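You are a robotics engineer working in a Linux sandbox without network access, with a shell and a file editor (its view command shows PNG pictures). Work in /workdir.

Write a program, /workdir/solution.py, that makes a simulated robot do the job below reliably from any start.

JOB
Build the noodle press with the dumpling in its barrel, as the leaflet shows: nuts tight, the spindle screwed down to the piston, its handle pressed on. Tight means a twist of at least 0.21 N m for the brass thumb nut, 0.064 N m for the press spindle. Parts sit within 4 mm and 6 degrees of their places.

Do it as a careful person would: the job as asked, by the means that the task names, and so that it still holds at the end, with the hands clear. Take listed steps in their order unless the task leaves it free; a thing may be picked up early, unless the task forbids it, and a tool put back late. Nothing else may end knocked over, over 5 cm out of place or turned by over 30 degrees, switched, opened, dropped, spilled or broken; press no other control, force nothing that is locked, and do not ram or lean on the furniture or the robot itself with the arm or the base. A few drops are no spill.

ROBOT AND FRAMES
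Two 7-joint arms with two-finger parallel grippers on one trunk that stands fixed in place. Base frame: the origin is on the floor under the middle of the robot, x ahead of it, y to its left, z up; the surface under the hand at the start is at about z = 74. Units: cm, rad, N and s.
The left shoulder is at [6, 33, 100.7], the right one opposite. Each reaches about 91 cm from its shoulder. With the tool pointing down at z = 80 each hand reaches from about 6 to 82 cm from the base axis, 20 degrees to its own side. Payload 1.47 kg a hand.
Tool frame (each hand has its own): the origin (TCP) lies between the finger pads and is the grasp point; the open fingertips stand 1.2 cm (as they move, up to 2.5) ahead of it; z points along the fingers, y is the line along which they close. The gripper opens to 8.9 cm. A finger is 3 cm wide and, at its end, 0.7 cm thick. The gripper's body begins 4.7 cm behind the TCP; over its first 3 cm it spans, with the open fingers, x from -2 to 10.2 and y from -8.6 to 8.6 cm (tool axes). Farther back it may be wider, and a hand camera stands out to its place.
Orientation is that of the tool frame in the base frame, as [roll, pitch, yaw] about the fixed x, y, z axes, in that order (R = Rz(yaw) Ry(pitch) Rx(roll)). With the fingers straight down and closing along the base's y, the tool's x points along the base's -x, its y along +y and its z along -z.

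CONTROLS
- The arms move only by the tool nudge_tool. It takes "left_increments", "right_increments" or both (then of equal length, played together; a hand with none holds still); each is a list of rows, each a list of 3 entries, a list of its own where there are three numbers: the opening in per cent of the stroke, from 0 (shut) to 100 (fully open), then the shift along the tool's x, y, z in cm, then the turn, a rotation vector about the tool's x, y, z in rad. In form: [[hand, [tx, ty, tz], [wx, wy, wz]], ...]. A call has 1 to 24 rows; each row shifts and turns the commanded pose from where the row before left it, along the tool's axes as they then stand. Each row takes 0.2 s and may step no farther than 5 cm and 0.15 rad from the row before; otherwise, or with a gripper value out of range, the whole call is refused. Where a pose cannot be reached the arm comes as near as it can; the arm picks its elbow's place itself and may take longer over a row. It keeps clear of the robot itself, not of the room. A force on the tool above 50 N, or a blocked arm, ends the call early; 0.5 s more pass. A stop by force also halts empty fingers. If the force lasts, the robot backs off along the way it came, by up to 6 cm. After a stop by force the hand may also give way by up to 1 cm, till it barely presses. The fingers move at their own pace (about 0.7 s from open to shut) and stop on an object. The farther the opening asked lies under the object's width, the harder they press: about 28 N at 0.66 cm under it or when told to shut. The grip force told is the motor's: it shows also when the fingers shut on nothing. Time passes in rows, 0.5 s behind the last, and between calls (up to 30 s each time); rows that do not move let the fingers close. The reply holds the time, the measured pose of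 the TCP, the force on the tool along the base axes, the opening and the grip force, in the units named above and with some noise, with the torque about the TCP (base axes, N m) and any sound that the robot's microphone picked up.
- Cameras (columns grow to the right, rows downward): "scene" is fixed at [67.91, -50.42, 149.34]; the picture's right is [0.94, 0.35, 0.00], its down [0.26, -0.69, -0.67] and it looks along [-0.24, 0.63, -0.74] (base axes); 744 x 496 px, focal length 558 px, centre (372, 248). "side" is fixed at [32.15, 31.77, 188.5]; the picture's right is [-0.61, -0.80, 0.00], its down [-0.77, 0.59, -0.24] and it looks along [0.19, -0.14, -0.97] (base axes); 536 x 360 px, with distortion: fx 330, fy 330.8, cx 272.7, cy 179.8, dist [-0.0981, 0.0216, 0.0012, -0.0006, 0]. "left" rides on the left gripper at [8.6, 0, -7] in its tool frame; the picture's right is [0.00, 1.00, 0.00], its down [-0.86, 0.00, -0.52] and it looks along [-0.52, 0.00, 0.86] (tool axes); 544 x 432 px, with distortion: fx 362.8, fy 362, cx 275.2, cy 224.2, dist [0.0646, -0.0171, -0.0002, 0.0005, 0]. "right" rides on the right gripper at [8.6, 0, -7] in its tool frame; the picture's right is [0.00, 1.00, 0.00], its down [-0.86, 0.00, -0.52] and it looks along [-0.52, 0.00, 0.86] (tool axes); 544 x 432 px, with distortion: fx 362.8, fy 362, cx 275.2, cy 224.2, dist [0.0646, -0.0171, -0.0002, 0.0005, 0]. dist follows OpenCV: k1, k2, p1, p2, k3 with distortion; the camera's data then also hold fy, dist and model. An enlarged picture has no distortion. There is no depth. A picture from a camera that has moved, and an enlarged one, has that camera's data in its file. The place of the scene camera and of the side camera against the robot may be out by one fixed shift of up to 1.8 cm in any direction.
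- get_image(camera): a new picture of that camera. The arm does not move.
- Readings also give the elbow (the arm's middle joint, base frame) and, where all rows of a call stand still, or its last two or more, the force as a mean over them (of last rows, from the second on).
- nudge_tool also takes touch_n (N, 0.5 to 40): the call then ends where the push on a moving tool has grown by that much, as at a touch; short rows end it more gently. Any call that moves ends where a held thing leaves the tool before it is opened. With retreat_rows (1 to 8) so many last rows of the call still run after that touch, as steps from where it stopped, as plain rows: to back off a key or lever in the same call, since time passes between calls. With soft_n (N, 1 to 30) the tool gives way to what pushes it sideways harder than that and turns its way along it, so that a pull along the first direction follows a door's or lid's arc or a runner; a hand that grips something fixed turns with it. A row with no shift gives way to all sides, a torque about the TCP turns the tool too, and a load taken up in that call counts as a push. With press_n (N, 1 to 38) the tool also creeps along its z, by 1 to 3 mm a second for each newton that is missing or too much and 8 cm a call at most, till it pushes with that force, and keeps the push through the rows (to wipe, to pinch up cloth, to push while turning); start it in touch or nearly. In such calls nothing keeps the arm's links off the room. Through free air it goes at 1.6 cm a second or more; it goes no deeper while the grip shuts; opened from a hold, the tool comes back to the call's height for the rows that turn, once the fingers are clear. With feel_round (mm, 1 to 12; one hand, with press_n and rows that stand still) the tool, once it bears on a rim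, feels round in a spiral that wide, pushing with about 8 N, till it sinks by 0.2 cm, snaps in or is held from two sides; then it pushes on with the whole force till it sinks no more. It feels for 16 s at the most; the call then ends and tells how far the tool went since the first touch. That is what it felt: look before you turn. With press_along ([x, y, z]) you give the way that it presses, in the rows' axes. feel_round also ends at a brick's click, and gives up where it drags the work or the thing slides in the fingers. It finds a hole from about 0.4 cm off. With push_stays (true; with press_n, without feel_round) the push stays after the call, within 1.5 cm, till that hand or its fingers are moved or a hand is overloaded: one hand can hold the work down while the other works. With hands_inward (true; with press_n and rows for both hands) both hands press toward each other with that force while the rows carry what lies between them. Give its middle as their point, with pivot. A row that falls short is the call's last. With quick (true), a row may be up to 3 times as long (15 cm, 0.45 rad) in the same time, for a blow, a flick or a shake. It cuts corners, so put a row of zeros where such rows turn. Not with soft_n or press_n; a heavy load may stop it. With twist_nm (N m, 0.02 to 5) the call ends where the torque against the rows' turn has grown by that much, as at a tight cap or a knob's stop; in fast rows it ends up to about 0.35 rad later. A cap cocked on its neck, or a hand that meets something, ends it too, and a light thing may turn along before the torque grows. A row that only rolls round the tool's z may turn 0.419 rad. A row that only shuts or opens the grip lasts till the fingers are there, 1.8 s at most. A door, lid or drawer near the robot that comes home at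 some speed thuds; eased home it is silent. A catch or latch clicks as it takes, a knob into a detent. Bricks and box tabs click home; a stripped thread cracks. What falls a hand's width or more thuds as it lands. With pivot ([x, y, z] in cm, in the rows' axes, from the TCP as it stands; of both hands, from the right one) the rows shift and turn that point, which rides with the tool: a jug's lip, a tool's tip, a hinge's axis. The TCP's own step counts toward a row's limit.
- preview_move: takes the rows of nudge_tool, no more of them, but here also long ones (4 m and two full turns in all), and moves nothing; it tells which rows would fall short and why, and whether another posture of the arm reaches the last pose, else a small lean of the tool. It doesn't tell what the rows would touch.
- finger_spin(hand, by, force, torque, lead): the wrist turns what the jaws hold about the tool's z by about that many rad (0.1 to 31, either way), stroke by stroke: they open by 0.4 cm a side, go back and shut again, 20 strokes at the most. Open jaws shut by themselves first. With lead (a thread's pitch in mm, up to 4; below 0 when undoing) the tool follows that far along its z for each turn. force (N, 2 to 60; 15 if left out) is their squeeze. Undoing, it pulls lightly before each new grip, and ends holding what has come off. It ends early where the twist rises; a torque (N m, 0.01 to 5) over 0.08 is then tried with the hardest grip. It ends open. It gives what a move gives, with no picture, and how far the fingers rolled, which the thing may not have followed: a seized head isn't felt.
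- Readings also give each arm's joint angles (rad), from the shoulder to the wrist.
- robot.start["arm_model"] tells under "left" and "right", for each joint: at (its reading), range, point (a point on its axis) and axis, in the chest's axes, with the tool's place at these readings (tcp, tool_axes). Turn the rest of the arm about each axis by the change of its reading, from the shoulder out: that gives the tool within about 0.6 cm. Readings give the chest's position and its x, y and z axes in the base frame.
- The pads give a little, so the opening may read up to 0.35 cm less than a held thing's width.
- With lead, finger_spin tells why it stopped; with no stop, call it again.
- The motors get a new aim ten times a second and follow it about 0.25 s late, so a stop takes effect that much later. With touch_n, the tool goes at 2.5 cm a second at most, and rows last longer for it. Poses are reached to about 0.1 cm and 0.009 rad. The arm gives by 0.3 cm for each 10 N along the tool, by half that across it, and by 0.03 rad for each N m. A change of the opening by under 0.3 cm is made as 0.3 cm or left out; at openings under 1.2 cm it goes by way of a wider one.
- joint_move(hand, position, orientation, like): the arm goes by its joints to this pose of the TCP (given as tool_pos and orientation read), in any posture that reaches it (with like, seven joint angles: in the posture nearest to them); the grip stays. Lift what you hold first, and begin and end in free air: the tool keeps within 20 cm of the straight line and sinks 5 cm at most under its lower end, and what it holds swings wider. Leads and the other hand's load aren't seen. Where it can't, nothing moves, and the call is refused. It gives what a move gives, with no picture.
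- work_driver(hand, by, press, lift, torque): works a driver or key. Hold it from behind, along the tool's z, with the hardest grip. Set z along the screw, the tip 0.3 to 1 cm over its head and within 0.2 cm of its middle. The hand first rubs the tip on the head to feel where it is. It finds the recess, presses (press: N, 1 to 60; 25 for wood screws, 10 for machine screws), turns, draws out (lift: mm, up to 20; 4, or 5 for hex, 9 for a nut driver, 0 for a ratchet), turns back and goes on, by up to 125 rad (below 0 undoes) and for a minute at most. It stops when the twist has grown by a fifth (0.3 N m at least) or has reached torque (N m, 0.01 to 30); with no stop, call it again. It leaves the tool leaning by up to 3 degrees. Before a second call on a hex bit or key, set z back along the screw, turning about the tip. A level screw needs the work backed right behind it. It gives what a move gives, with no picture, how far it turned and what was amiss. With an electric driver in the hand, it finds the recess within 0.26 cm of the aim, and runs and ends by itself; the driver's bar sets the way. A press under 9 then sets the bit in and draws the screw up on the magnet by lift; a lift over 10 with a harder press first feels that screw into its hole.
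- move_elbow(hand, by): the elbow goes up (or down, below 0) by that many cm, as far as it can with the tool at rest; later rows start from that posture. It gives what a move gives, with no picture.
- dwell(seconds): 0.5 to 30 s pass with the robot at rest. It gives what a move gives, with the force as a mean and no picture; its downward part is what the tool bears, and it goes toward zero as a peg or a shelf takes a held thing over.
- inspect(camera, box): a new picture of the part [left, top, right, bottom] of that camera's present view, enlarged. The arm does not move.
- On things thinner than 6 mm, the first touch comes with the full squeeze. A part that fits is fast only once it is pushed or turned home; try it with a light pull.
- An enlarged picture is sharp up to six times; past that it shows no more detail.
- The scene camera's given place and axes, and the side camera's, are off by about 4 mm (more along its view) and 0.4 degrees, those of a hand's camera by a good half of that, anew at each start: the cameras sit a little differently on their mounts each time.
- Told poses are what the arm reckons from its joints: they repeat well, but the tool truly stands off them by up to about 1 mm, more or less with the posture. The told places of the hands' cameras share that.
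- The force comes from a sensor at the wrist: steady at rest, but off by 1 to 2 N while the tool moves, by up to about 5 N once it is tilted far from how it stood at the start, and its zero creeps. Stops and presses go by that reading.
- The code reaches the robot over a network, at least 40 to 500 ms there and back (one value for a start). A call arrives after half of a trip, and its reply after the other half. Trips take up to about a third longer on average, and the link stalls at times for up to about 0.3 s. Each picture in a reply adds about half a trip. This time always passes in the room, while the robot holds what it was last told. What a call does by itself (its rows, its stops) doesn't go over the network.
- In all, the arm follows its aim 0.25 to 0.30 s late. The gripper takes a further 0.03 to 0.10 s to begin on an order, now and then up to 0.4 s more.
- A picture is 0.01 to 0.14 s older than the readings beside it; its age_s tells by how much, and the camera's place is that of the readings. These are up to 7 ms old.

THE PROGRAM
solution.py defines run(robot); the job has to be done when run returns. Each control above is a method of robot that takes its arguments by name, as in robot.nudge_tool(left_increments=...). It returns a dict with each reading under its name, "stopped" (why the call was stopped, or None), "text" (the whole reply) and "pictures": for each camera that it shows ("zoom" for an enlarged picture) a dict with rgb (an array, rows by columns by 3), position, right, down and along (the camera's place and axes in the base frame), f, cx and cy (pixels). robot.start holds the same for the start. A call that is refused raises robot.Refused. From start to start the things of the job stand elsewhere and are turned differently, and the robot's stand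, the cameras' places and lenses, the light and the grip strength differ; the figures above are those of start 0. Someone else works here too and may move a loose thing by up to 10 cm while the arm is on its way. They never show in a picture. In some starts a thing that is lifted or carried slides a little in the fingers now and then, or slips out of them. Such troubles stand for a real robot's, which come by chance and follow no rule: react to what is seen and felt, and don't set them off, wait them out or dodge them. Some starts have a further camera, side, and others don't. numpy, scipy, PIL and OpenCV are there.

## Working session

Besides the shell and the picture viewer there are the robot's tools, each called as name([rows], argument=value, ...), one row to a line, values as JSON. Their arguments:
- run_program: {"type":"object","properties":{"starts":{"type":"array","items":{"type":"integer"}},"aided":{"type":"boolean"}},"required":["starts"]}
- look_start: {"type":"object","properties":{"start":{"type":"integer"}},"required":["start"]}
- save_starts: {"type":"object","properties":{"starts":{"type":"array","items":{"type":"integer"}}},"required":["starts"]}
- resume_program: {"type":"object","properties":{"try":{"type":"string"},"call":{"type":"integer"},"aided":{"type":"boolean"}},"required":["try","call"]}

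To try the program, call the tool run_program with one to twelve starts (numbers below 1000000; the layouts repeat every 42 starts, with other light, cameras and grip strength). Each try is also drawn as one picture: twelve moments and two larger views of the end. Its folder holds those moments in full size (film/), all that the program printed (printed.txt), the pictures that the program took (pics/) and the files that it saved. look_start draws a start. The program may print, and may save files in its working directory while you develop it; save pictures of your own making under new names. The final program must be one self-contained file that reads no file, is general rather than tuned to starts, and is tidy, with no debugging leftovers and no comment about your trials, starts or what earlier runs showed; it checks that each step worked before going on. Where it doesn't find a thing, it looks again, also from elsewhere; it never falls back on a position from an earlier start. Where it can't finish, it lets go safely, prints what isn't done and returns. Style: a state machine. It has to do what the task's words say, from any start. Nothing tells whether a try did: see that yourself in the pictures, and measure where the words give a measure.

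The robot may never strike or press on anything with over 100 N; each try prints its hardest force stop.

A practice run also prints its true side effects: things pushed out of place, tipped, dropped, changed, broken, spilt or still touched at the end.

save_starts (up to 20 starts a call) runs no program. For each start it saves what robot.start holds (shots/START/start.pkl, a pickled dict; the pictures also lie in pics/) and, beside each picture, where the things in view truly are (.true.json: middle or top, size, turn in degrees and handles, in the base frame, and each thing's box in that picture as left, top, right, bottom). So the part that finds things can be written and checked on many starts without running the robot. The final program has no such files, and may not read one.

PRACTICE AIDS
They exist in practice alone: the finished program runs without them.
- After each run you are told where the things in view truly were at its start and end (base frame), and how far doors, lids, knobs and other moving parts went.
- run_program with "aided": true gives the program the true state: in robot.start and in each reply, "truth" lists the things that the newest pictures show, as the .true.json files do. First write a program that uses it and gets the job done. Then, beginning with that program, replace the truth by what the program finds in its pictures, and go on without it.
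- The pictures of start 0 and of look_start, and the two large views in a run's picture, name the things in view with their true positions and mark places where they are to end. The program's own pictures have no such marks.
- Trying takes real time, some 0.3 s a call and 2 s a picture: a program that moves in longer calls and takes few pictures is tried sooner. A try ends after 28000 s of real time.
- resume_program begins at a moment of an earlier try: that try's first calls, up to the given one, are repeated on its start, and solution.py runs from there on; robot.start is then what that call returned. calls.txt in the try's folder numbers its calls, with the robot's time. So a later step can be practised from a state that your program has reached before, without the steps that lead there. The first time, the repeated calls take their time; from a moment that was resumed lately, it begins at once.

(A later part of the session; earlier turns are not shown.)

```bash
cd /workdir; ls; cat src/a_geometry.py src/b_parts.py
```

```text
dev
pics
runs
shots
solution.py
src
start0
tools
v
"""Builds the noodle press from the parts on the two trays, in the leaflet's order.

Parts are found by fitting their drawn shapes to the edges in the hand cameras' pictures.
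Lengths are in cm, angles in rad, forces in N and twists in N m.
"""
import contextlib
import copy
import enum
import functools
import itertools
import math
import re
from dataclasses import dataclass

import cv2
import numpy as np
from scipy.spatial.transform import Rotation

# ---------------------------------------------------------------------------- geometry

UP = np.array([0.0, 0.0, 1.0])
THIRD = 2 * math.pi / 3
rad = math.radians
norm = np.linalg.norm


def rot(vector):
    return Rotation.from_rotvec(vector).as_matrix()


def rotvec(matrix):
    return Rotation.from_matrix(matrix).as_rotvec()


def wrap(angle, period=2 * math.pi):
    return (angle + period / 2) % period - period / 2


def polar(radius, angle, z=0.0):
    return np.array([radius * math.cos(angle), radius * math.sin(angle), z])


def heading(vector):
    return math.atan2(vector[1], vector[0])


class Pose:
    """A place p and a turn R; `a @ b` chains two poses and `a(points)` maps points."""

    def __init__(self, p=(0, 0, 0), R=None):
        self.p = np.array(p, float)
        self.R = np.eye(3) if R is None else R

    def __matmul__(self, other):
        return Pose(self.p + self.R @ other.p, self.R @ other.R)

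    def __call__(self, points):
        return np.asarray(points) @ self.R.T + self.p

    def __add__(self, shift):
        return Pose(self.p + shift, self.R)

    def local(self, points):
        return (np.asarray(points) - self.p) @ self.R

    def inverse(self):
        return Pose(-self.R.T @ self.p, self.R.T)

    @property
    def yaw(self):
        return math.atan2(self.R[1, 0] - self.R[0, 1], self.R[0, 0] + self.R[1, 1])

    @property
    def tilt(self):
        return math.acos(min(1.0, max(-1.0, self.R[2, 2])))


def upright(p=(0, 0, 0), yaw=0.0):
    return Pose(p, rot(yaw * UP))


def tool_axes(facing, lean=0.0, roll=0.0):
    """Fingers down, the camera on the side `facing`, then leant that way and rolled sideways."""
    return rot(facing * UP) @ rot([roll, 0, 0]) @ rot([0, -lean, 0]) @ np.diag([1.0, -1, -1])


class Prism:
    """A convex polygon, grown by a radius that changes with height: (z, radius) pairs."""

    def __init__(self, profile, corners=((0, 0),), pose=None, hole=False):
        self.z, self.r = np.array(profile, float).T
        self.corners = np.array(corners, float)[:, :2]
        self.pose = pose or Pose()
        self.hole = hole

    def distance(self, points):
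        """Roughly the distance of points from the surface, below zero inside."""
        points = self.pose.local(points)
        x, y, z = points[..., 0], points[..., 1], points[..., 2]
        if len(self.corners) == 1:
            across = np.hypot(x - self.corners[0, 0], y - self.corners[0, 1])
        else:
            across, inside = np.inf, len(self.corners) > 2
            for a, b in zip(self.corners, np.roll(self.corners, -1, 0)):
                (ex, ey), dx, dy = b - a, x - a[0], y - a[1]
                t = np.clip((dx * ex + dy * ey) / (ex * ex + ey * ey), 0, 1)
                across = np.minimum(across, np.hypot(dx - t * ex, dy - t * ey))
                inside = inside & (ex * dy > ey * dx)
            across = np.where(inside, -across, across)
        ends = np.maximum(self.z[0] - z, z - self.z[-1]) - (0.1 if self.hole else 0)
        return np.maximum(across - np.interp(z, self.z, self.r), ends)

    def ring(self, z, radius, spacing):
        """Points round the prism at one height, and the tangents there."""
        def middles(length, least=0):
            count = max(least, round(length / spacing))
            return (np.arange(count) + 0.5) / max(count, 1)

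        points, angles = [], []
        after = np.roll(self.corners, -1, 0)
        bend = 2 * math.pi / len(self.corners)
        for a, b in zip(self.corners, after):
            normal = heading(b - a) - math.pi / 2
            run = middles(norm(b - a), 2 if norm(b - a) else 0)
            arc = middles(radius * bend, round(bend * 1.3) if radius else 0)
            points += [a + run[:, None] * (b - a), np.tile(b, (len(arc), 1))]
            angles += [np.full(len(run), normal), normal + bend * arc]
        angles = np.concatenate(angles)
        cos, sin, zero = np.cos(angles), np.sin(angles), np.zeros(len(angles))
        points = np.c_[np.concatenate(points) + radius * np.c_[cos, sin], zero + z]
        return self.pose(points), np.c_[-sin, cos, zero] @ self.pose.R.T

    def flanks(self, eye, spacing):
        """Points on the outline of a round prism's side as seen from eye, and the tangents."""
        eye = self.pose.local(eye) - [*self.corners[0], 0]
        for z0, z1, r0, r1 in zip(self.z, self.z[1:], self.r, self.r[1:]):
            if len(self.corners) > 1 or self.hole or z1 - z0 < spacing / 2:
                continue
            slope = (r1 - r0) / (z1 - z0)
            cosine = (r0 + slope * (eye[2] - z0)) / (norm(eye[:2]) + 1e-9)
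            count = round((z1 - z0) / spacing + 0.5)
            t = ((np.arange(count) + 0.5) / count)[:, None]
            for side in (-1, 1) if abs(cosine) < 1 else ():
                angle = heading(eye) + side * math.acos(cosine)
                a, b = polar(r0, angle, z0), polar(r1, angle, z1)
                points = a + t * (b - a) + [*self.corners[0], 0]
                yield self.pose(points), np.tile(self.pose.R @ (b - a) / norm(b - a), (count, 1))


class Shape:
    """Prisms less the holes in them.

    It looks the same after a turn by period (0: after any turn). Of a smooth shape only the
    outline shows as an edge.
    """

    def __init__(self, *prisms, period=0.0, smooth=False):
        self.prisms, self.period, self.smooth = prisms, period, smooth
        skin, rings = [], []
        for prism in prisms:
            levels = np.union1d(prism.z[[0, -1]], np.arange(prism.z[0], prism.z[-1], 0.8))
            skin += [prism.ring(z, np.interp(z, prism.z, prism.r), 0.8)[0] for z in levels]
            for z, radius in zip(prism.z, prism.r):
                points, tangents = prism.ring(z, radius, 0.2 + 0.04 * (radius + np.ptp(prism.corners)))
                solids = [other for other in prisms if other is not prism and not (other.hole or prism.hole)]
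                free = np.ones(len(points), bool)
                for other in solids:
                    free &= other.distance(points + (0.01 if z < prism.z[-1] else -0.01) * UP) > 0
                rings.append((points[free], tangents[free]))
        self.skin, self.rings = np.concatenate(skin), rings
        self.height = self.skin[:, 2].max()
        self.radius = norm(self.skin[:, :2], axis=1).max()
        self.middle = self.height / 2 * UP

    def distance(self, points):
        distance = np.inf
        for prism in self.prisms:
            own = prism.distance(points)
            distance = np.maximum(distance, -own) if prism.hole else np.minimum(distance, own)
        return distance

    def hides(self, points, eye, through=False):
        """Which points the shape hides from eye (with through: also which it stands behind)."""
        rays = eye - points
        rays /= norm(rays, axis=1, keepdims=True)
        steps = np.r_[0.06:0.7:0.12, 0.8:4:0.25, 4:max(self.height, self.radius) + 4:0.5]
        steps = np.r_[steps, -steps[:16]] if through else steps
        return self.distance(points[:, None] + steps[:, None] * rays[:, None]).min(1) < -0.012

    def edges(self, eye):
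        """Points on the edges that show from eye, and their tangents, in the shape's frame."""
        found = self.rings + [flank for prism in self.prisms for flank in prism.flanks(eye, 0.4)]
        points, tangents = (np.concatenate(each) for each in zip(*found))
        rays = eye - points
        seen = np.abs((rays * tangents).sum(1)) < 0.9 * norm(rays, axis=1) + (np.abs(tangents[:, 2]) > 0.9) * 99
        seen &= (np.abs(self.distance(points)) < 0.03) & ~self.hides(points, eye, self.smooth)
        return points[seen], tangents[seen]


# ------------------------------------------------------------------------------- parts

TABLE = 74.0        # height of the table's top
TRAY = 74.4         # height of the trays' floors
RIM = 75.4          # height of the trays' rims
LEG_CIRCLE = 7.2    # from the press's axis to its legs
DISH_WALL = 0.64    # how far from its axis the fingers lie on the dish's wall
CORNERS = [polar(LEG_CIRCLE, k * THIRD) for k in range(3)]


def tube(radius, z0, z1, **rest):
    return Prism([(z0, radius), (z1, radius)], **rest)


def square(side):
    return [polar(side / math.sqrt(2), (k + 0.5) * math.pi / 2) for k in range(4)]


SHAPES = {
    "foot": Shape(
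        Prism([(0, 9.8), (1.0, 9.8), (1.4, 9.3)]), tube(4.8, 1.4, 1.7), tube(4.42, 1.6, 1.7, hole=True),
        *[tube(1.4, 1.4, 3.2, corners=[c]) for c in CORNERS],
        *[tube(0, 0.5, 3.2, corners=square(1.02), pose=upright(c, heading(c)), hole=True) for c in CORNERS],
        period=THIRD),
    "dish": Shape(Prism([(0, 4.2), (1.7, 5.2)]), Prism([(0.25, 4.0), (1.7, 5.05)], hole=True)),
    "leg": Shape(
        tube(0, 0, 1.7, corners=square(1.0)), tube(0.83, 1.7, 7.68), Prism([(7.68, 0.39), (19.9, 0.39)])),
    "plate": Shape(
        tube(1.6, 0, 0.8, corners=CORNERS), tube(3.07, 0, 0.8, hole=True),
        *[tube(0.44, 0, 0.8, corners=[c], hole=True) for c in CORNERS], period=THIRD),
    "cup": Shape(tube(3.01, 0, 2.38), tube(3.49, 0.8, 1.0), tube(2.74, 0.42, 2.38, hole=True)),
    "barrel": Shape(tube(2.68, 0, 6.18), tube(2.39, 0, 6.18, hole=True)),
    "dumpling": Shape(
        Prism([(0, 1.3), (0.1, 1.7), (0.4, 2.0), (0.8, 2.1), (2.6, 2.1), (3.0, 2.0), (3.3, 1.7), (3.4, 1.3)]),
        smooth=True),
    "piston": Shape(tube(2.3, 0, 1.2), tube(0.79, 1.2, 5.15)),
    "sleeve": Shape(tube(0.79, 0, 9.48), tube(0.44, 0, 9.48, hole=True)),
    "yoke": Shape(
        *[tube(1.25, 0, 0.8, corners=[(0, 0, 0), c]) for c in CORNERS], tube(1.68, 0, 1.95),
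        tube(0.7, 0, 1.95, hole=True), *[tube(0.44, 0, 0.8, corners=[c], hole=True) for c in CORNERS],
        period=THIRD),
    "nut": Shape(tube(0.75, 0, 0.42), tube(1.35, 0.42, 1.38), tube(0.44, 0, 1.38, hole=True)),
    "spindle": Shape(tube(0.65, 0, 6.05), tube(1.46, 6.05, 7.25), tube(0.49, 7.25, 8.5)),
    "handle": Shape(
        tube(1.08, 0, 2.47),
        *[tube(radius, start, end, pose=Pose(1.75 * UP, rot([side * math.pi / 2, 0, 0])))
          for side in (-1, 1) for radius, start, end in ((0.37, 0.5, 3.1), (0.78, 3.0, 7.5))],
        period=math.pi),
    "holder": Shape(tube(1.3, 0, 2.0)),
}


@dataclass(eq=False)
class Body:
    """A part and where it is believed to be."""
    kind: str
    pose: Pose

    @property
    def shape(self):
        return SHAPES[self.kind]

    @property
    def middle(self):
        return self.pose(self.shape.middle)

    @property
    def top(self):
        return self.pose(self.shape.height * UP)

    @property
    def skin(self):
        return self.pose(self.shape.skin)


@dataclass
class Thread:
    home: float     # height of the part's underside above the table when it is tight
    pitch: float
    tight: float    # the least twist that it has to take


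@dataclass
class Step:
    """One picture of the leaflet."""
    kind: str
    guide: str              # the part that it goes on or in
    seat: float             # height of its underside above the table where it is let go
    entry: float            # how far it slides along its guide on the way there
    width: float            # between the pads
    opening: float          # of the fingers as they come and go
    tips: float             # height of the lowest fingertip above its underside
    leans: tuple = (0,)     # of the hand that holds it, in degrees
    push: float = 8.0       # that seats it
    squeeze: tuple = (0,)   # the openings asked as the fingers close
    count: int = 1
    thread: Thread = None
    probes: tuple = ()      # flat spots beside its place, on which its lower end can be felt

    @property
    def back(self):
        """How far along its axis the hand comes in on the part."""
        return SHAPES[self.kind].height - self.tips + 2.5


LEAFLET = [
    Step("dish", "foot", 1.4, 0.6, 0.5, 1.6, 1.06, (1, -1), push=4),
    Step("leg", "foot", 1.5, 1.7, 0.8, 3.0, 13.7, (0, 15, 30, 40), push=14, count=3,
         probes=((0, 3, -0.1), (0, -3, -0.1))),
    Step("plate", "leg", 9.2, 12.2, 2.54, 3.5, 0.15),
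    Step("cup", "plate", 9.2, 0.8, 6.04, 7.8, 1.15, (0, 15, -15)),
    Step("barrel", "cup", 9.6, 2.0, 5.35, 7.3, 3.2, (0, 15, -15, 30)),
    Step("dumpling", "barrel", 14.2, 1.6, 4.2, 5.8, 1.8, (0, 15, -15, 30), push=0, squeeze=(3.85, 3.53)),
    Step("piston", "barrel", 13.0, 2.8, 1.6, 3.5, 3.1, (0, 15, -15, 25), push=3),
    Step("sleeve", "leg", 10.0, 11.4, 1.58, 3.5, 6.0, (0, 15, 30, 40), count=3),
    Step("yoke", "leg", 19.5, 1.9, 3.38, 5.0, 0.95, (0, 8, -8)),
    Step("nut", "leg", 21.04, 0.4, 2.77, 4.4, 0.3, (0, 10, -10, 20), push=4, count=3,
         thread=Thread(20.3, 0.125, 0.21)),
    Step("spindle", "yoke", 20.35, 1.15, 2.89, 4.6, 5.0, (0, 15, 30, 40), push=4,
         thread=Thread(18.2, 0.35, 0.064), probes=[polar(3.2, k * THIRD, -0.05) for k in range(3)]),
    Step("handle", "spindle", 25.5, 1.2, 2.2, 4.0, 0.9, (0, 10, -10, 20, -20), push=19),
]
STEPS = {step.kind: step for step in LEAFLET}
```

```bash
cd /workdir; cat src/c_vision.py
```

```text
# ------------------------------------------------------------------------------ vision

CAMERA = np.array([8.6, 0.0, -7.0])      # a hand camera's place in the tool frame
SIGHT = np.array([-0.516, 0.0, 0.856])   # and the way it looks
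FAINT, CLEAR = 0.27, 0.45                # the least likeness of a part that is there, and of one in plain view


def fingertip(width):
    """How far the fingertips stand ahead of the TCP at an opening."""
    return math.sqrt(5.5 ** 2 - (width / 2 - 0.9) ** 2) - 3.0


def hand_boxes(width):
    """The hand as boxes in the tool frame, [lowest corner, highest corner]; fingers first."""
    end, half = fingertip(width), width / 2
    knuckle = min(half + 5.3, 0.27 * width + 6.2)
    finger = [[(-1.5, half, end - 1), (1.5, half + 0.7, end)],
              [(-1.5, half, end - 4.2), (1.5, half + 1.5, end - 1)],
              [(-1.2, half + 0.3, end - 6), (1.2, half + 2.8, end - 3.0)],
              [(-0.7, half + 1, end - 10), (0.7, knuckle, end - 5.5)]]
    mirrored = [[(lo[0], -hi[1], lo[2]), (hi[0], -lo[1], hi[2])] for lo, hi in finger]
    return np.array(finger + mirrored + [
        [(-2.6, -5.1, -8), (2.6, 5.1, -4.7)], [(-3.6, -5.1, -16), (3.6, 5.1, -8)],
        [(-5.5, -1.6, -12), (-3.2, 1.6, -8.4)], [(-5, -5, -30), (5, 5, -16)],
        [(3.6, -0.5, -13), (7.1, 0.5, -10)], [(7.1, -0.5, -12), (8.5, 0.5, -9)],
        [(7.6, -1.2, -10), (11, 1.2, -6.7)]], float)


class View:
    """A picture without distortion, its camera's pose, and the hand that carries the camera."""

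    def __init__(self, picture, tool, width, mount):
        self.f, self.centre = picture["f"], np.array([picture["cx"], picture["cy"]])
        rgb = np.ascontiguousarray(picture["rgb"], np.uint8)
        if "dist" in picture:
            def matrix(fy):
                return np.array([[self.f, 0, picture["cx"] - 0.5], [0, fy, picture["cy"] - 0.5], [0, 0, 1]])
            maps = cv2.initUndistortRectifyMap(matrix(picture.get("fy", self.f)), np.array(picture["dist"], float),
                                               None, matrix(self.f), rgb.shape[1::-1], cv2.CV_32FC1)
            rgb = cv2.remap(rgb, *maps, cv2.INTER_LINEAR, borderMode=cv2.BORDER_REPLICATE)
        self.rgb = cv2.GaussianBlur(rgb.astype(np.float32), (0, 0), 0.8)
        self.tone = np.sqrt(self.rgb + 4)
        self.size = np.array(rgb.shape[1::-1])
        axes = np.array([picture[key] for key in ("right", "down", "along")], float).T
        self.told = Pose(picture["position"], Rotation.from_matrix(axes).as_matrix())
        self.tool, self.width, self.fields = tool, width, {}
        self.remount(mount)

    def remount(self, mount):
        """Corrects the camera's pose by a shift and a turn in the tool frame."""
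        R, self.mount = self.tool.R, mount.copy()
        self.camera = Pose(self.told.p + R @ mount[:3], rot(R @ mount[3:]) @ self.told.R)

    def at(self, tool):
        """The same camera with the hand elsewhere, to tell what it would show."""
        view = copy.copy(self)
        view.tool, view.camera = tool, tool @ self.tool.inverse() @ self.camera
        return view

    def project(self, points):
        """Pixel coordinates and depths of points."""
        local = self.camera.local(points)
        depth = np.maximum(local[..., 2], 0.1)
        return local[..., :2] * (self.f / depth[..., None]) + self.centre - 0.5, depth

    def normals(self, points, tangents):
        """Unit normals, in the picture, of edges through points."""
        normals = np.cross(self.camera.local(points), tangents @ self.camera.R)[..., :2]
        return normals / (norm(normals, axis=-1, keepdims=True) + 1e-9)

    def shows(self, points):
        """Which points lie in the picture and not behind the fingers."""
        pixels, depth = self.project(points)
        shown = ((pixels > 9) & (pixels < self.size - 10)).all(-1) & (depth > 1)
        rays = self.tool.local(points) - CAMERA + 1e-9
        for box in hand_boxes(self.width)[:8]:
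            low, high = (box[0] - CAMERA) / rays, (box[1] - CAMERA) / rays
            enter, leave = np.minimum(low, high).max(-1), np.maximum(low, high).min(-1)
            shown &= (enter > leave) | (enter > 0.98)
        return shown

    @staticmethod
    def sample(image, pixels):
        found = cv2.remap(image, pixels.reshape(-1, pixels.shape[-2], 2).astype(np.float32), None, cv2.INTER_LINEAR)
        return found.reshape(*pixels.shape[:-1], -1)

    def colours(self, points):
        return self.sample(self.rgb, self.project(points)[0])

    def field(self, blur):
        """The edges' direction at each pixel, as a doubled angle's cosine and sine; zero where none."""
        blur = round(2 ** (round(2 * math.log2(max(blur, 0.7))) / 2), 1)
        if blur not in self.fields:
            tone = cv2.GaussianBlur(self.tone, (0, 0), max(0.3 * blur, 0.3))
            dx, dy = cv2.Sobel(tone, -1, 1, 0, scale=0.125), cv2.Sobel(tone, -1, 0, 1, scale=0.125)
            xx, yy, xy = ((a * b).sum(-1) for a, b in ((dx, dx), (dy, dy), (dx, dy)))
            tensor = cv2.GaussianBlur(np.dstack([xx - yy, 2 * xy, xx + yy]), (0, 0), blur)
            floor = 2 * np.median(tensor[::4, ::4, 2]) + 0.02 / blur
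            self.fields[blur] = tensor[..., :2] / (tensor[..., 2:] + floor)
        return self.fields[blur]

    def agreement(self, pixels, normals, blur):
        """How well the picture's edges run as expected at the pixels: 1 fully, 0 by chance."""
        found = self.sample(self.field(blur), pixels)
        x, y = normals[..., 0], normals[..., 1]
        return found[..., 0] * (x * x - y * y) + found[..., 1] * 2 * x * y

    def nearest_edges(self, pixels, normals, reach):
        """Distances in pixels along the normals to the likeliest edge, and weights for them."""
        steps = np.linspace(-1, 1, 33) * reach[:, None]
        line = pixels[:, None] + steps[..., None] * normals[:, None]
        aside = normals[:, None, ::-1] * [1, -1]
        ahead, behind = (sum(self.sample(self.rgb, line + shift * aside + side * normals[:, None])
                             for shift in (-1.5, 0, 1.5)) / 3 for side in (1, -1))
        strength = norm(ahead - behind, axis=-1) / (2 * np.sqrt(ahead.mean((1, 2)) + 4)[:, None])
        peak = np.zeros(strength.shape, bool)
        peak[:, 1:-1] = (strength[:, 1:-1] > strength[:, :-2]) & (strength[:, 1:-1] >= strength[:, 2:])
        trust = strength ** 2 / (strength ** 2 + 0.25)
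        likely = peak * trust * strength ** 0.3 * np.exp(-2 * np.linspace(-1, 1, 33) ** 2)
        best, rows = np.clip(likely.argmax(1), 1, 31), np.arange(len(pixels))
        before, at, after = (strength[rows, best + k] for k in (-1, 0, 1))
        fine = np.clip((before - after) / (2 * (before - 2 * at + after) - 1e-9), -0.5, 0.5)
        return steps[rows, best] + fine * reach / 16, (peak * trust)[rows, best]


def outline(bodies, view, others=()):
    """The bodies' edges that nothing known hides in a view: points and tangents."""
    found, eye = [], view.camera.p
    for body in bodies:
        points, tangents = body.shape.edges(body.pose.local(eye))
        points, tangents = body.pose(points), tangents @ body.pose.R.T
        shown = visible(points, view, {*bodies, *others} - {body})
        found.append((points[shown], tangents[shown]))
    return tuple(np.concatenate(each) for each in zip(*found))


def visible(points, view, bodies):
    """Which points a view shows past some bodies."""
    shown = view.shows(points)
    for body in bodies:
        if shown.any():
            shown[shown] = ~screens(body, points[shown], view.camera.p)
    return shown


def screens(body, points, eye):
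    """Which points a body hides from eye."""
    points, eye = body.pose.local(points), body.pose.local(eye)
    rays = eye - points + 1e-9
    low, high = (body.shape.skin.min(0) - points) / rays, (body.shape.skin.max(0) - points) / rays
    enter = np.maximum(np.minimum(low, high).max(1), 0.1 / norm(rays, axis=1))
    leave = np.minimum(np.maximum(low, high).min(1), 1)
    near, hidden = enter < leave, np.zeros(len(points), bool)
    if near.any():
        along = np.linspace(enter[near], leave[near], 20).T
        hidden[near] = body.shape.distance(points[near, None] + along[..., None] * rays[near, None]).min(1) < 0
    return hidden


def balance(normals):
    """Weights that let edges of all directions count alike, so that mere stripes score nothing."""
    sector = (np.arctan2(normals[:, 1], normals[:, 0]) * 4 / math.pi).round().astype(int) % 4
    weights = 1 / (np.bincount(sector)[sector] + 4)
    return weights / weights.sum()


def likeness(views, bodies, others=()):
    """How well the views' edges agree with the bodies', up to 1; None where too little shows."""
    scores = []
    for view in views:
        points, tangents = outline(bodies, view, others)
        if len(points) >= 16:
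            (pixels, depth), normals = view.project(points), view.normals(points, tangents)
            scores.append(view.agreement(pixels, normals, 0.05 * view.f / depth.mean()) @ balance(normals))
    return float(np.mean(scores)) if scores else None


class Group:
    """Bodies that move as one, by about `play` along and about the axes of `frame`."""

    def __init__(self, bodies, play, frame=None):
        self.bodies, self.play = bodies, np.array(play, float)
        self.frame = frame or upright(bodies[0].pose.p)
        self.motion = Pose()

    def move(self, amount):
        motion = self.frame @ Pose(amount[:3], rot(amount[3:])) @ self.frame.inverse()
        for body in self.bodies:
            body.pose = motion @ self.motion.inverse() @ body.pose
        self.motion = motion

    def pulls(self, view, points, tangents, reach):
        """How each edge point's error depends on the group's and the camera's motion; errors; weights."""
        points, tangents = self.motion(points), tangents @ self.motion.R.T
        (pixels, depth), normals = view.project(points), view.normals(points, tangents)
        errors, weights = view.nearest_edges(pixels, normals, np.maximum(reach * view.f / depth, 3))
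        across = np.c_[normals, -((pixels - view.centre) * normals).sum(1) / view.f] @ view.camera.R.T
        own = np.c_[across @ self.frame.R, np.cross(points - self.motion(self.frame.p), across) @ self.frame.R]
        mount = -np.c_[across @ view.tool.R, np.cross(points - view.camera.p, across) @ view.tool.R]
        return own, mount, errors * depth / view.f, weights / (0.02 + 0.003 * depth) ** 2


def fit(views, groups, reach, others=(), mount_play=np.zeros(6)):
    """Moves the groups onto the edges within reach in the views.

    With mount_play the camera's pose on the hand is fitted as well, and returned.
    """
    play = np.concatenate([group.play for group in groups] + [mount_play])
    free, x = play > 0, np.r_[np.zeros(6 * len(groups)), views[0].mount if views else np.zeros(6)]
    others = [*others, *(body for group in groups for body in group.bodies)]
    for turn in range(7):
        if turn in (0, 3):
            edges = []
            for (k, group), view in itertools.product(enumerate(groups), views):
                points, tangents = outline(group.bodies, view, others)
                if len(points):
                    edges.append((k, view, group.motion.local(points), tangents @ group.motion.R))
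        if not edges:
            break
        found = []
        for k, view, points, tangents in edges:
            own, mount, errors, weights = groups[k].pulls(view, points, tangents, reach)
            rows = np.zeros((len(own), len(play)))
            rows[:, 6 * k:6 * k + 6], rows[:, -6:] = own, mount
            found.append((rows[:, free], errors, weights))
        rows, errors, weights = (np.concatenate(each) for each in zip(*found))
        step, prior = np.zeros(free.sum()), play[free] ** -2
        for scale in np.array([1, 0.5, 0.3, 0.25]) * reach:
            weight = weights / (1 + ((errors - rows @ step) / scale) ** 2) ** 2
            step = np.linalg.solve(rows.T * weight @ rows + np.diag(prior),
                                   rows.T @ (weight * errors) - prior * x[free])
        x[free] += step
        for k, group in enumerate(groups):
            group.move(x[6 * k:6 * k + 6])
        if mount_play.any():
            for view in views:
                view.remount(x[-6:])
        reach = max(0.6 * reach, 0.12)
    return x[-6:]


def sample_edges(points, tangents, weights, count):
    """So many of some edge points and their tangents, drawn by weight."""
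    few = np.searchsorted(np.cumsum(weights), (np.arange(count) + 0.5) / count)
    return points[few], tangents[few]


def best_move(views, bodies, moves, step, others):
    """That one of some moves, about step apart, after which bodies agree best with the views."""
    turns, shifts = np.array([move.R.T for move in moves]), np.array([move.p for move in moves])
    scores = np.zeros(len(moves))
    for view in views:
        points, tangents = outline(bodies, view, others)
        if len(points):
            points, tangents = sample_edges(points, tangents, balance(view.normals(points, tangents)), 160)
            placed = points @ turns + shifts[:, None]
            pixels, depth = view.project(placed)
            normals = view.normals(placed, tangents @ turns)
            scores += view.agreement(pixels, normals, 0.4 * step * view.f / depth.mean()).mean(1)
    return moves[scores.argmax()]


def track(views, bodies, frame, play, moves, step, doubt, others):
    """Fits bodies where they are believed to be, or after one of some moves if that is better by doubt.

    Returns their likeness; where they do not show that is zero, and they stay as they were.
    """
    start, best = [body.pose for body in bodies], (FAINT, None)
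    for move, handicap in ((Pose(), 0), (best_move(views, bodies, moves, step, others), doubt)):
        for body, pose in zip(bodies, start):
            body.pose = move @ pose
        for reach in (2 * step, 0.25):
            fit(views, [Group(bodies, play, move @ frame)], reach, others)
        score = (likeness(views, bodies, others) or 0) - handicap
        if score > best[0]:
            best = (score, [body.pose for body in bodies])
    for body, pose in zip(bodies, best[1] or start):
        body.pose = pose
    return best[0] if best[1] else 0.0


def follow_sliding(views, bodies, step, count, others):
    """Tracks bodies that may have slid on their support, by up to count steps each way."""
    frame, shape = upright(bodies[0].pose.p), bodies[0].shape
    shifts, turn = np.arange(-count, count + 1) * step, step / LEG_CIRCLE * bool(shape.period)
    moves = [frame @ upright([x, y, 0], yaw) @ frame.inverse()
             for x, y, yaw in itertools.product(shifts, shifts, np.unique(np.arange(-3, 4) * turn))]
    return track(views, bodies, frame, [2 * step, 2 * step, 0, 0, 0, turn / 3], moves, step, 0.02, others)


def grid(centre, span, step, z):
    """Level points within span of centre, as rows by columns."""
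    xs, ys = (middle + np.arange(-half, half + step / 2, step) for middle, half in zip(centre, span))
    return np.stack(np.broadcast_arrays(xs[:, None], ys, z), -1)


def grid_scores(views, kind, rest, places, yaws, step):
    """For each place and yaw, how well a part that rests there in pose `rest` agrees with the views."""
    shape, total, count = SHAPES[kind], np.zeros((len(places), len(yaws))), np.zeros(len(places))
    for view in views:
        rays = view.camera.p - places
        slants = np.round(np.arctan2(norm(rays[:, :2], axis=1), rays[:, 2]) / 0.25) * 0.25
        slants *= len(yaws) == 1
        shown = view.shows(places + rest(shape.middle)[2] * UP)
        for slant in np.unique(slants[shown]):
            some = np.flatnonzero(shown & (slants == slant))
            points, tangents = shape.edges(rest.local(35 * np.array([math.sin(slant), 0, math.cos(slant)])))
            points, tangents = rest(points), tangents @ rest.R.T
            points, tangents = sample_edges(points, tangents, balance(tangents @ rot([0, slant, 0])), 40)
            blur = 0.5 * step * view.f / norm(rays[some], axis=1).mean()
            for k, yaw in enumerate(yaws):
                turns = np.arctan2(rays[some, 1], rays[some, 0]) if len(yaws) == 1 else np.array([yaw])
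                turns = rot(turns[:, None] * UP).transpose(0, 2, 1)
                placed = places[some, None] + points @ turns
                normals = view.normals(placed, tangents @ turns)
                total[some, k] += view.agreement(view.project(placed)[0], normals, blur).mean(1)
            count[some] += 1
    return total / (count[:, None] + 0.3)


def is_pale(views, body, brightness):
    """Whether the top of a body shows whitish, and at least that bright."""
    spots = body.middle + [polar(1.2, angle, 1.2) for angle in range(6)]
    red, _, blue = np.median([view.colours(spots) for view in views] or np.zeros((1, 1, 3)), (0, 1))
    return red > brightness and 0.6 * red < blue < 1.25 * red


def socket_yaw(views, foot):
    """The yaw at which the foot's sockets lie on dark spots."""
    yaws = np.arange(-THIRD / 2, THIRD / 2, 0.01)
    probes = np.array([polar(radius, k * math.pi / 3, 3.2) for radius in (0.25, 1.05) for k in range(6)])
    spots = foot.pose.p + [[polar(LEG_CIRCLE, yaw + k * THIRD) + probes for k in range(3)] for yaw in yaws]
    scores = np.zeros(len(yaws))
    for view in views:
        tone = np.log(view.colours(spots).sum(-1) + 15)
        contrast = np.median(tone[..., 6:], -1) - tone[..., :6].mean(-1)
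        scores += (np.clip(contrast, -0.3, 1) * view.shows(spots).all(-1)).sum(1)
    return yaws[scores.argmax()]


def search(views, kind, rest, centre, span, floor, most, others):
    """The likeliest places of a part within span of centre, as (likeness, body).

    The part rests in pose `rest` on floor(places), which is not a number where it cannot be.
    """
    shape = SHAPES[kind]
    period = shape.period if abs(rest.R[2, 2]) > 0.99 else 2 * math.pi
    size = norm(rest(shape.skin)[:, :2], axis=1).max()
    step = min(max(0.4, size / 8), 1.0)
    places, found = grid(centre, span, step, 0).reshape(-1, 3), []
    places[:, 2] = floor(places)
    places = places[~np.isnan(places[:, 2])]
    yaws = np.arange(0, period, step / size) if period else [0.0]
    scores = grid_scores(views, kind, rest, places, yaws, step)
    while len(found) < most and scores.max(initial=0) > 0.08:
        at, turn = np.unravel_index(scores.argmax(), scores.shape)
        scores[norm(places - places[at], axis=1) < 1.5] = 0
        near = grid(places[at], (step, step), step / 3, places[at, 2]).reshape(-1, 3)
        turns = yaws[turn] + np.linspace(-1, 1, 7) * step / size if period else yaws
        fine = grid_scores(views, kind, rest, near, turns, step / 2)
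        at, turn = np.unravel_index(fine.argmax(), fine.shape)
        body = Body(kind, upright(near[at], turns[turn]) @ rest)
        seeing = [view for view in views if view.shows(body.middle)]
        if kind == "foot":
            fit(seeing, [Group([body], [0.5, 0.5, 0, 0, 0, 0])], 0.5, others)
            body.pose = upright(body.pose.p, socket_yaw(views, body))
        fit(seeing, [Group([body], [0.5, 0.5, 0, 0, 0, 0.1 * bool(period)])], 0.4, others)
        score = likeness(seeing, [body], others) or 0.0
        found.append((score if kind != "dumpling" or is_pale(seeing, body, 80) else 0.0, body))
    return found


class Tray:
    """The rectangle of a blue tray."""

    def __init__(self, corners):
        self.pose = upright([*corners.mean(0), 0], wrap(heading(corners[1] - corners[0]), math.pi / 2))
        self.half = np.abs(self.pose.local(np.c_[corners, np.zeros(4)])).mean(0)[:2]
        x, y = self.half - 0.45
        self.rim = self.pose(tube(0, 0, 0, corners=[(x, y), (-x, y), (-x, -y), (x, -y)]).ring(RIM, 0, 0.5)[0])

    def depth(self, points):
        """How far inside the tray points lie."""
        return (self.half - np.abs(self.pose.local(points)[..., :2])).min(-1)


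def find_trays(views, centre, span):
    places = grid(centre, span, 0.3, (TRAY + RIM) / 2)
    votes = np.zeros(places.shape[:2])
    for view in views:
        red, _, blue = np.moveaxis(view.colours(places), -1, 0)
        votes += view.shows(places) * np.where(blue > 1.25 * red + 5, 1, -1)
    mask, trays = (votes > 0).astype(np.uint8), []
    for operation, size in ((cv2.MORPH_OPEN, 3), (cv2.MORPH_CLOSE, 11), (cv2.MORPH_OPEN, 7)):
        mask = cv2.morphologyEx(mask, operation, np.ones((size, size), np.uint8))
    for contour in cv2.findContours(mask, cv2.RETR_EXTERNAL, cv2.CHAIN_APPROX_NONE)[0]:
        if cv2.contourArea(cv2.convexHull(contour)) * 0.3 ** 2 > 300:
            points = places[contour[:, 0, 1], contour[:, 0, 0], :2]
            trays.append(Tray(cv2.boxPoints(cv2.minAreaRect(points.astype(np.float32))).astype(float)))
    return trays
```

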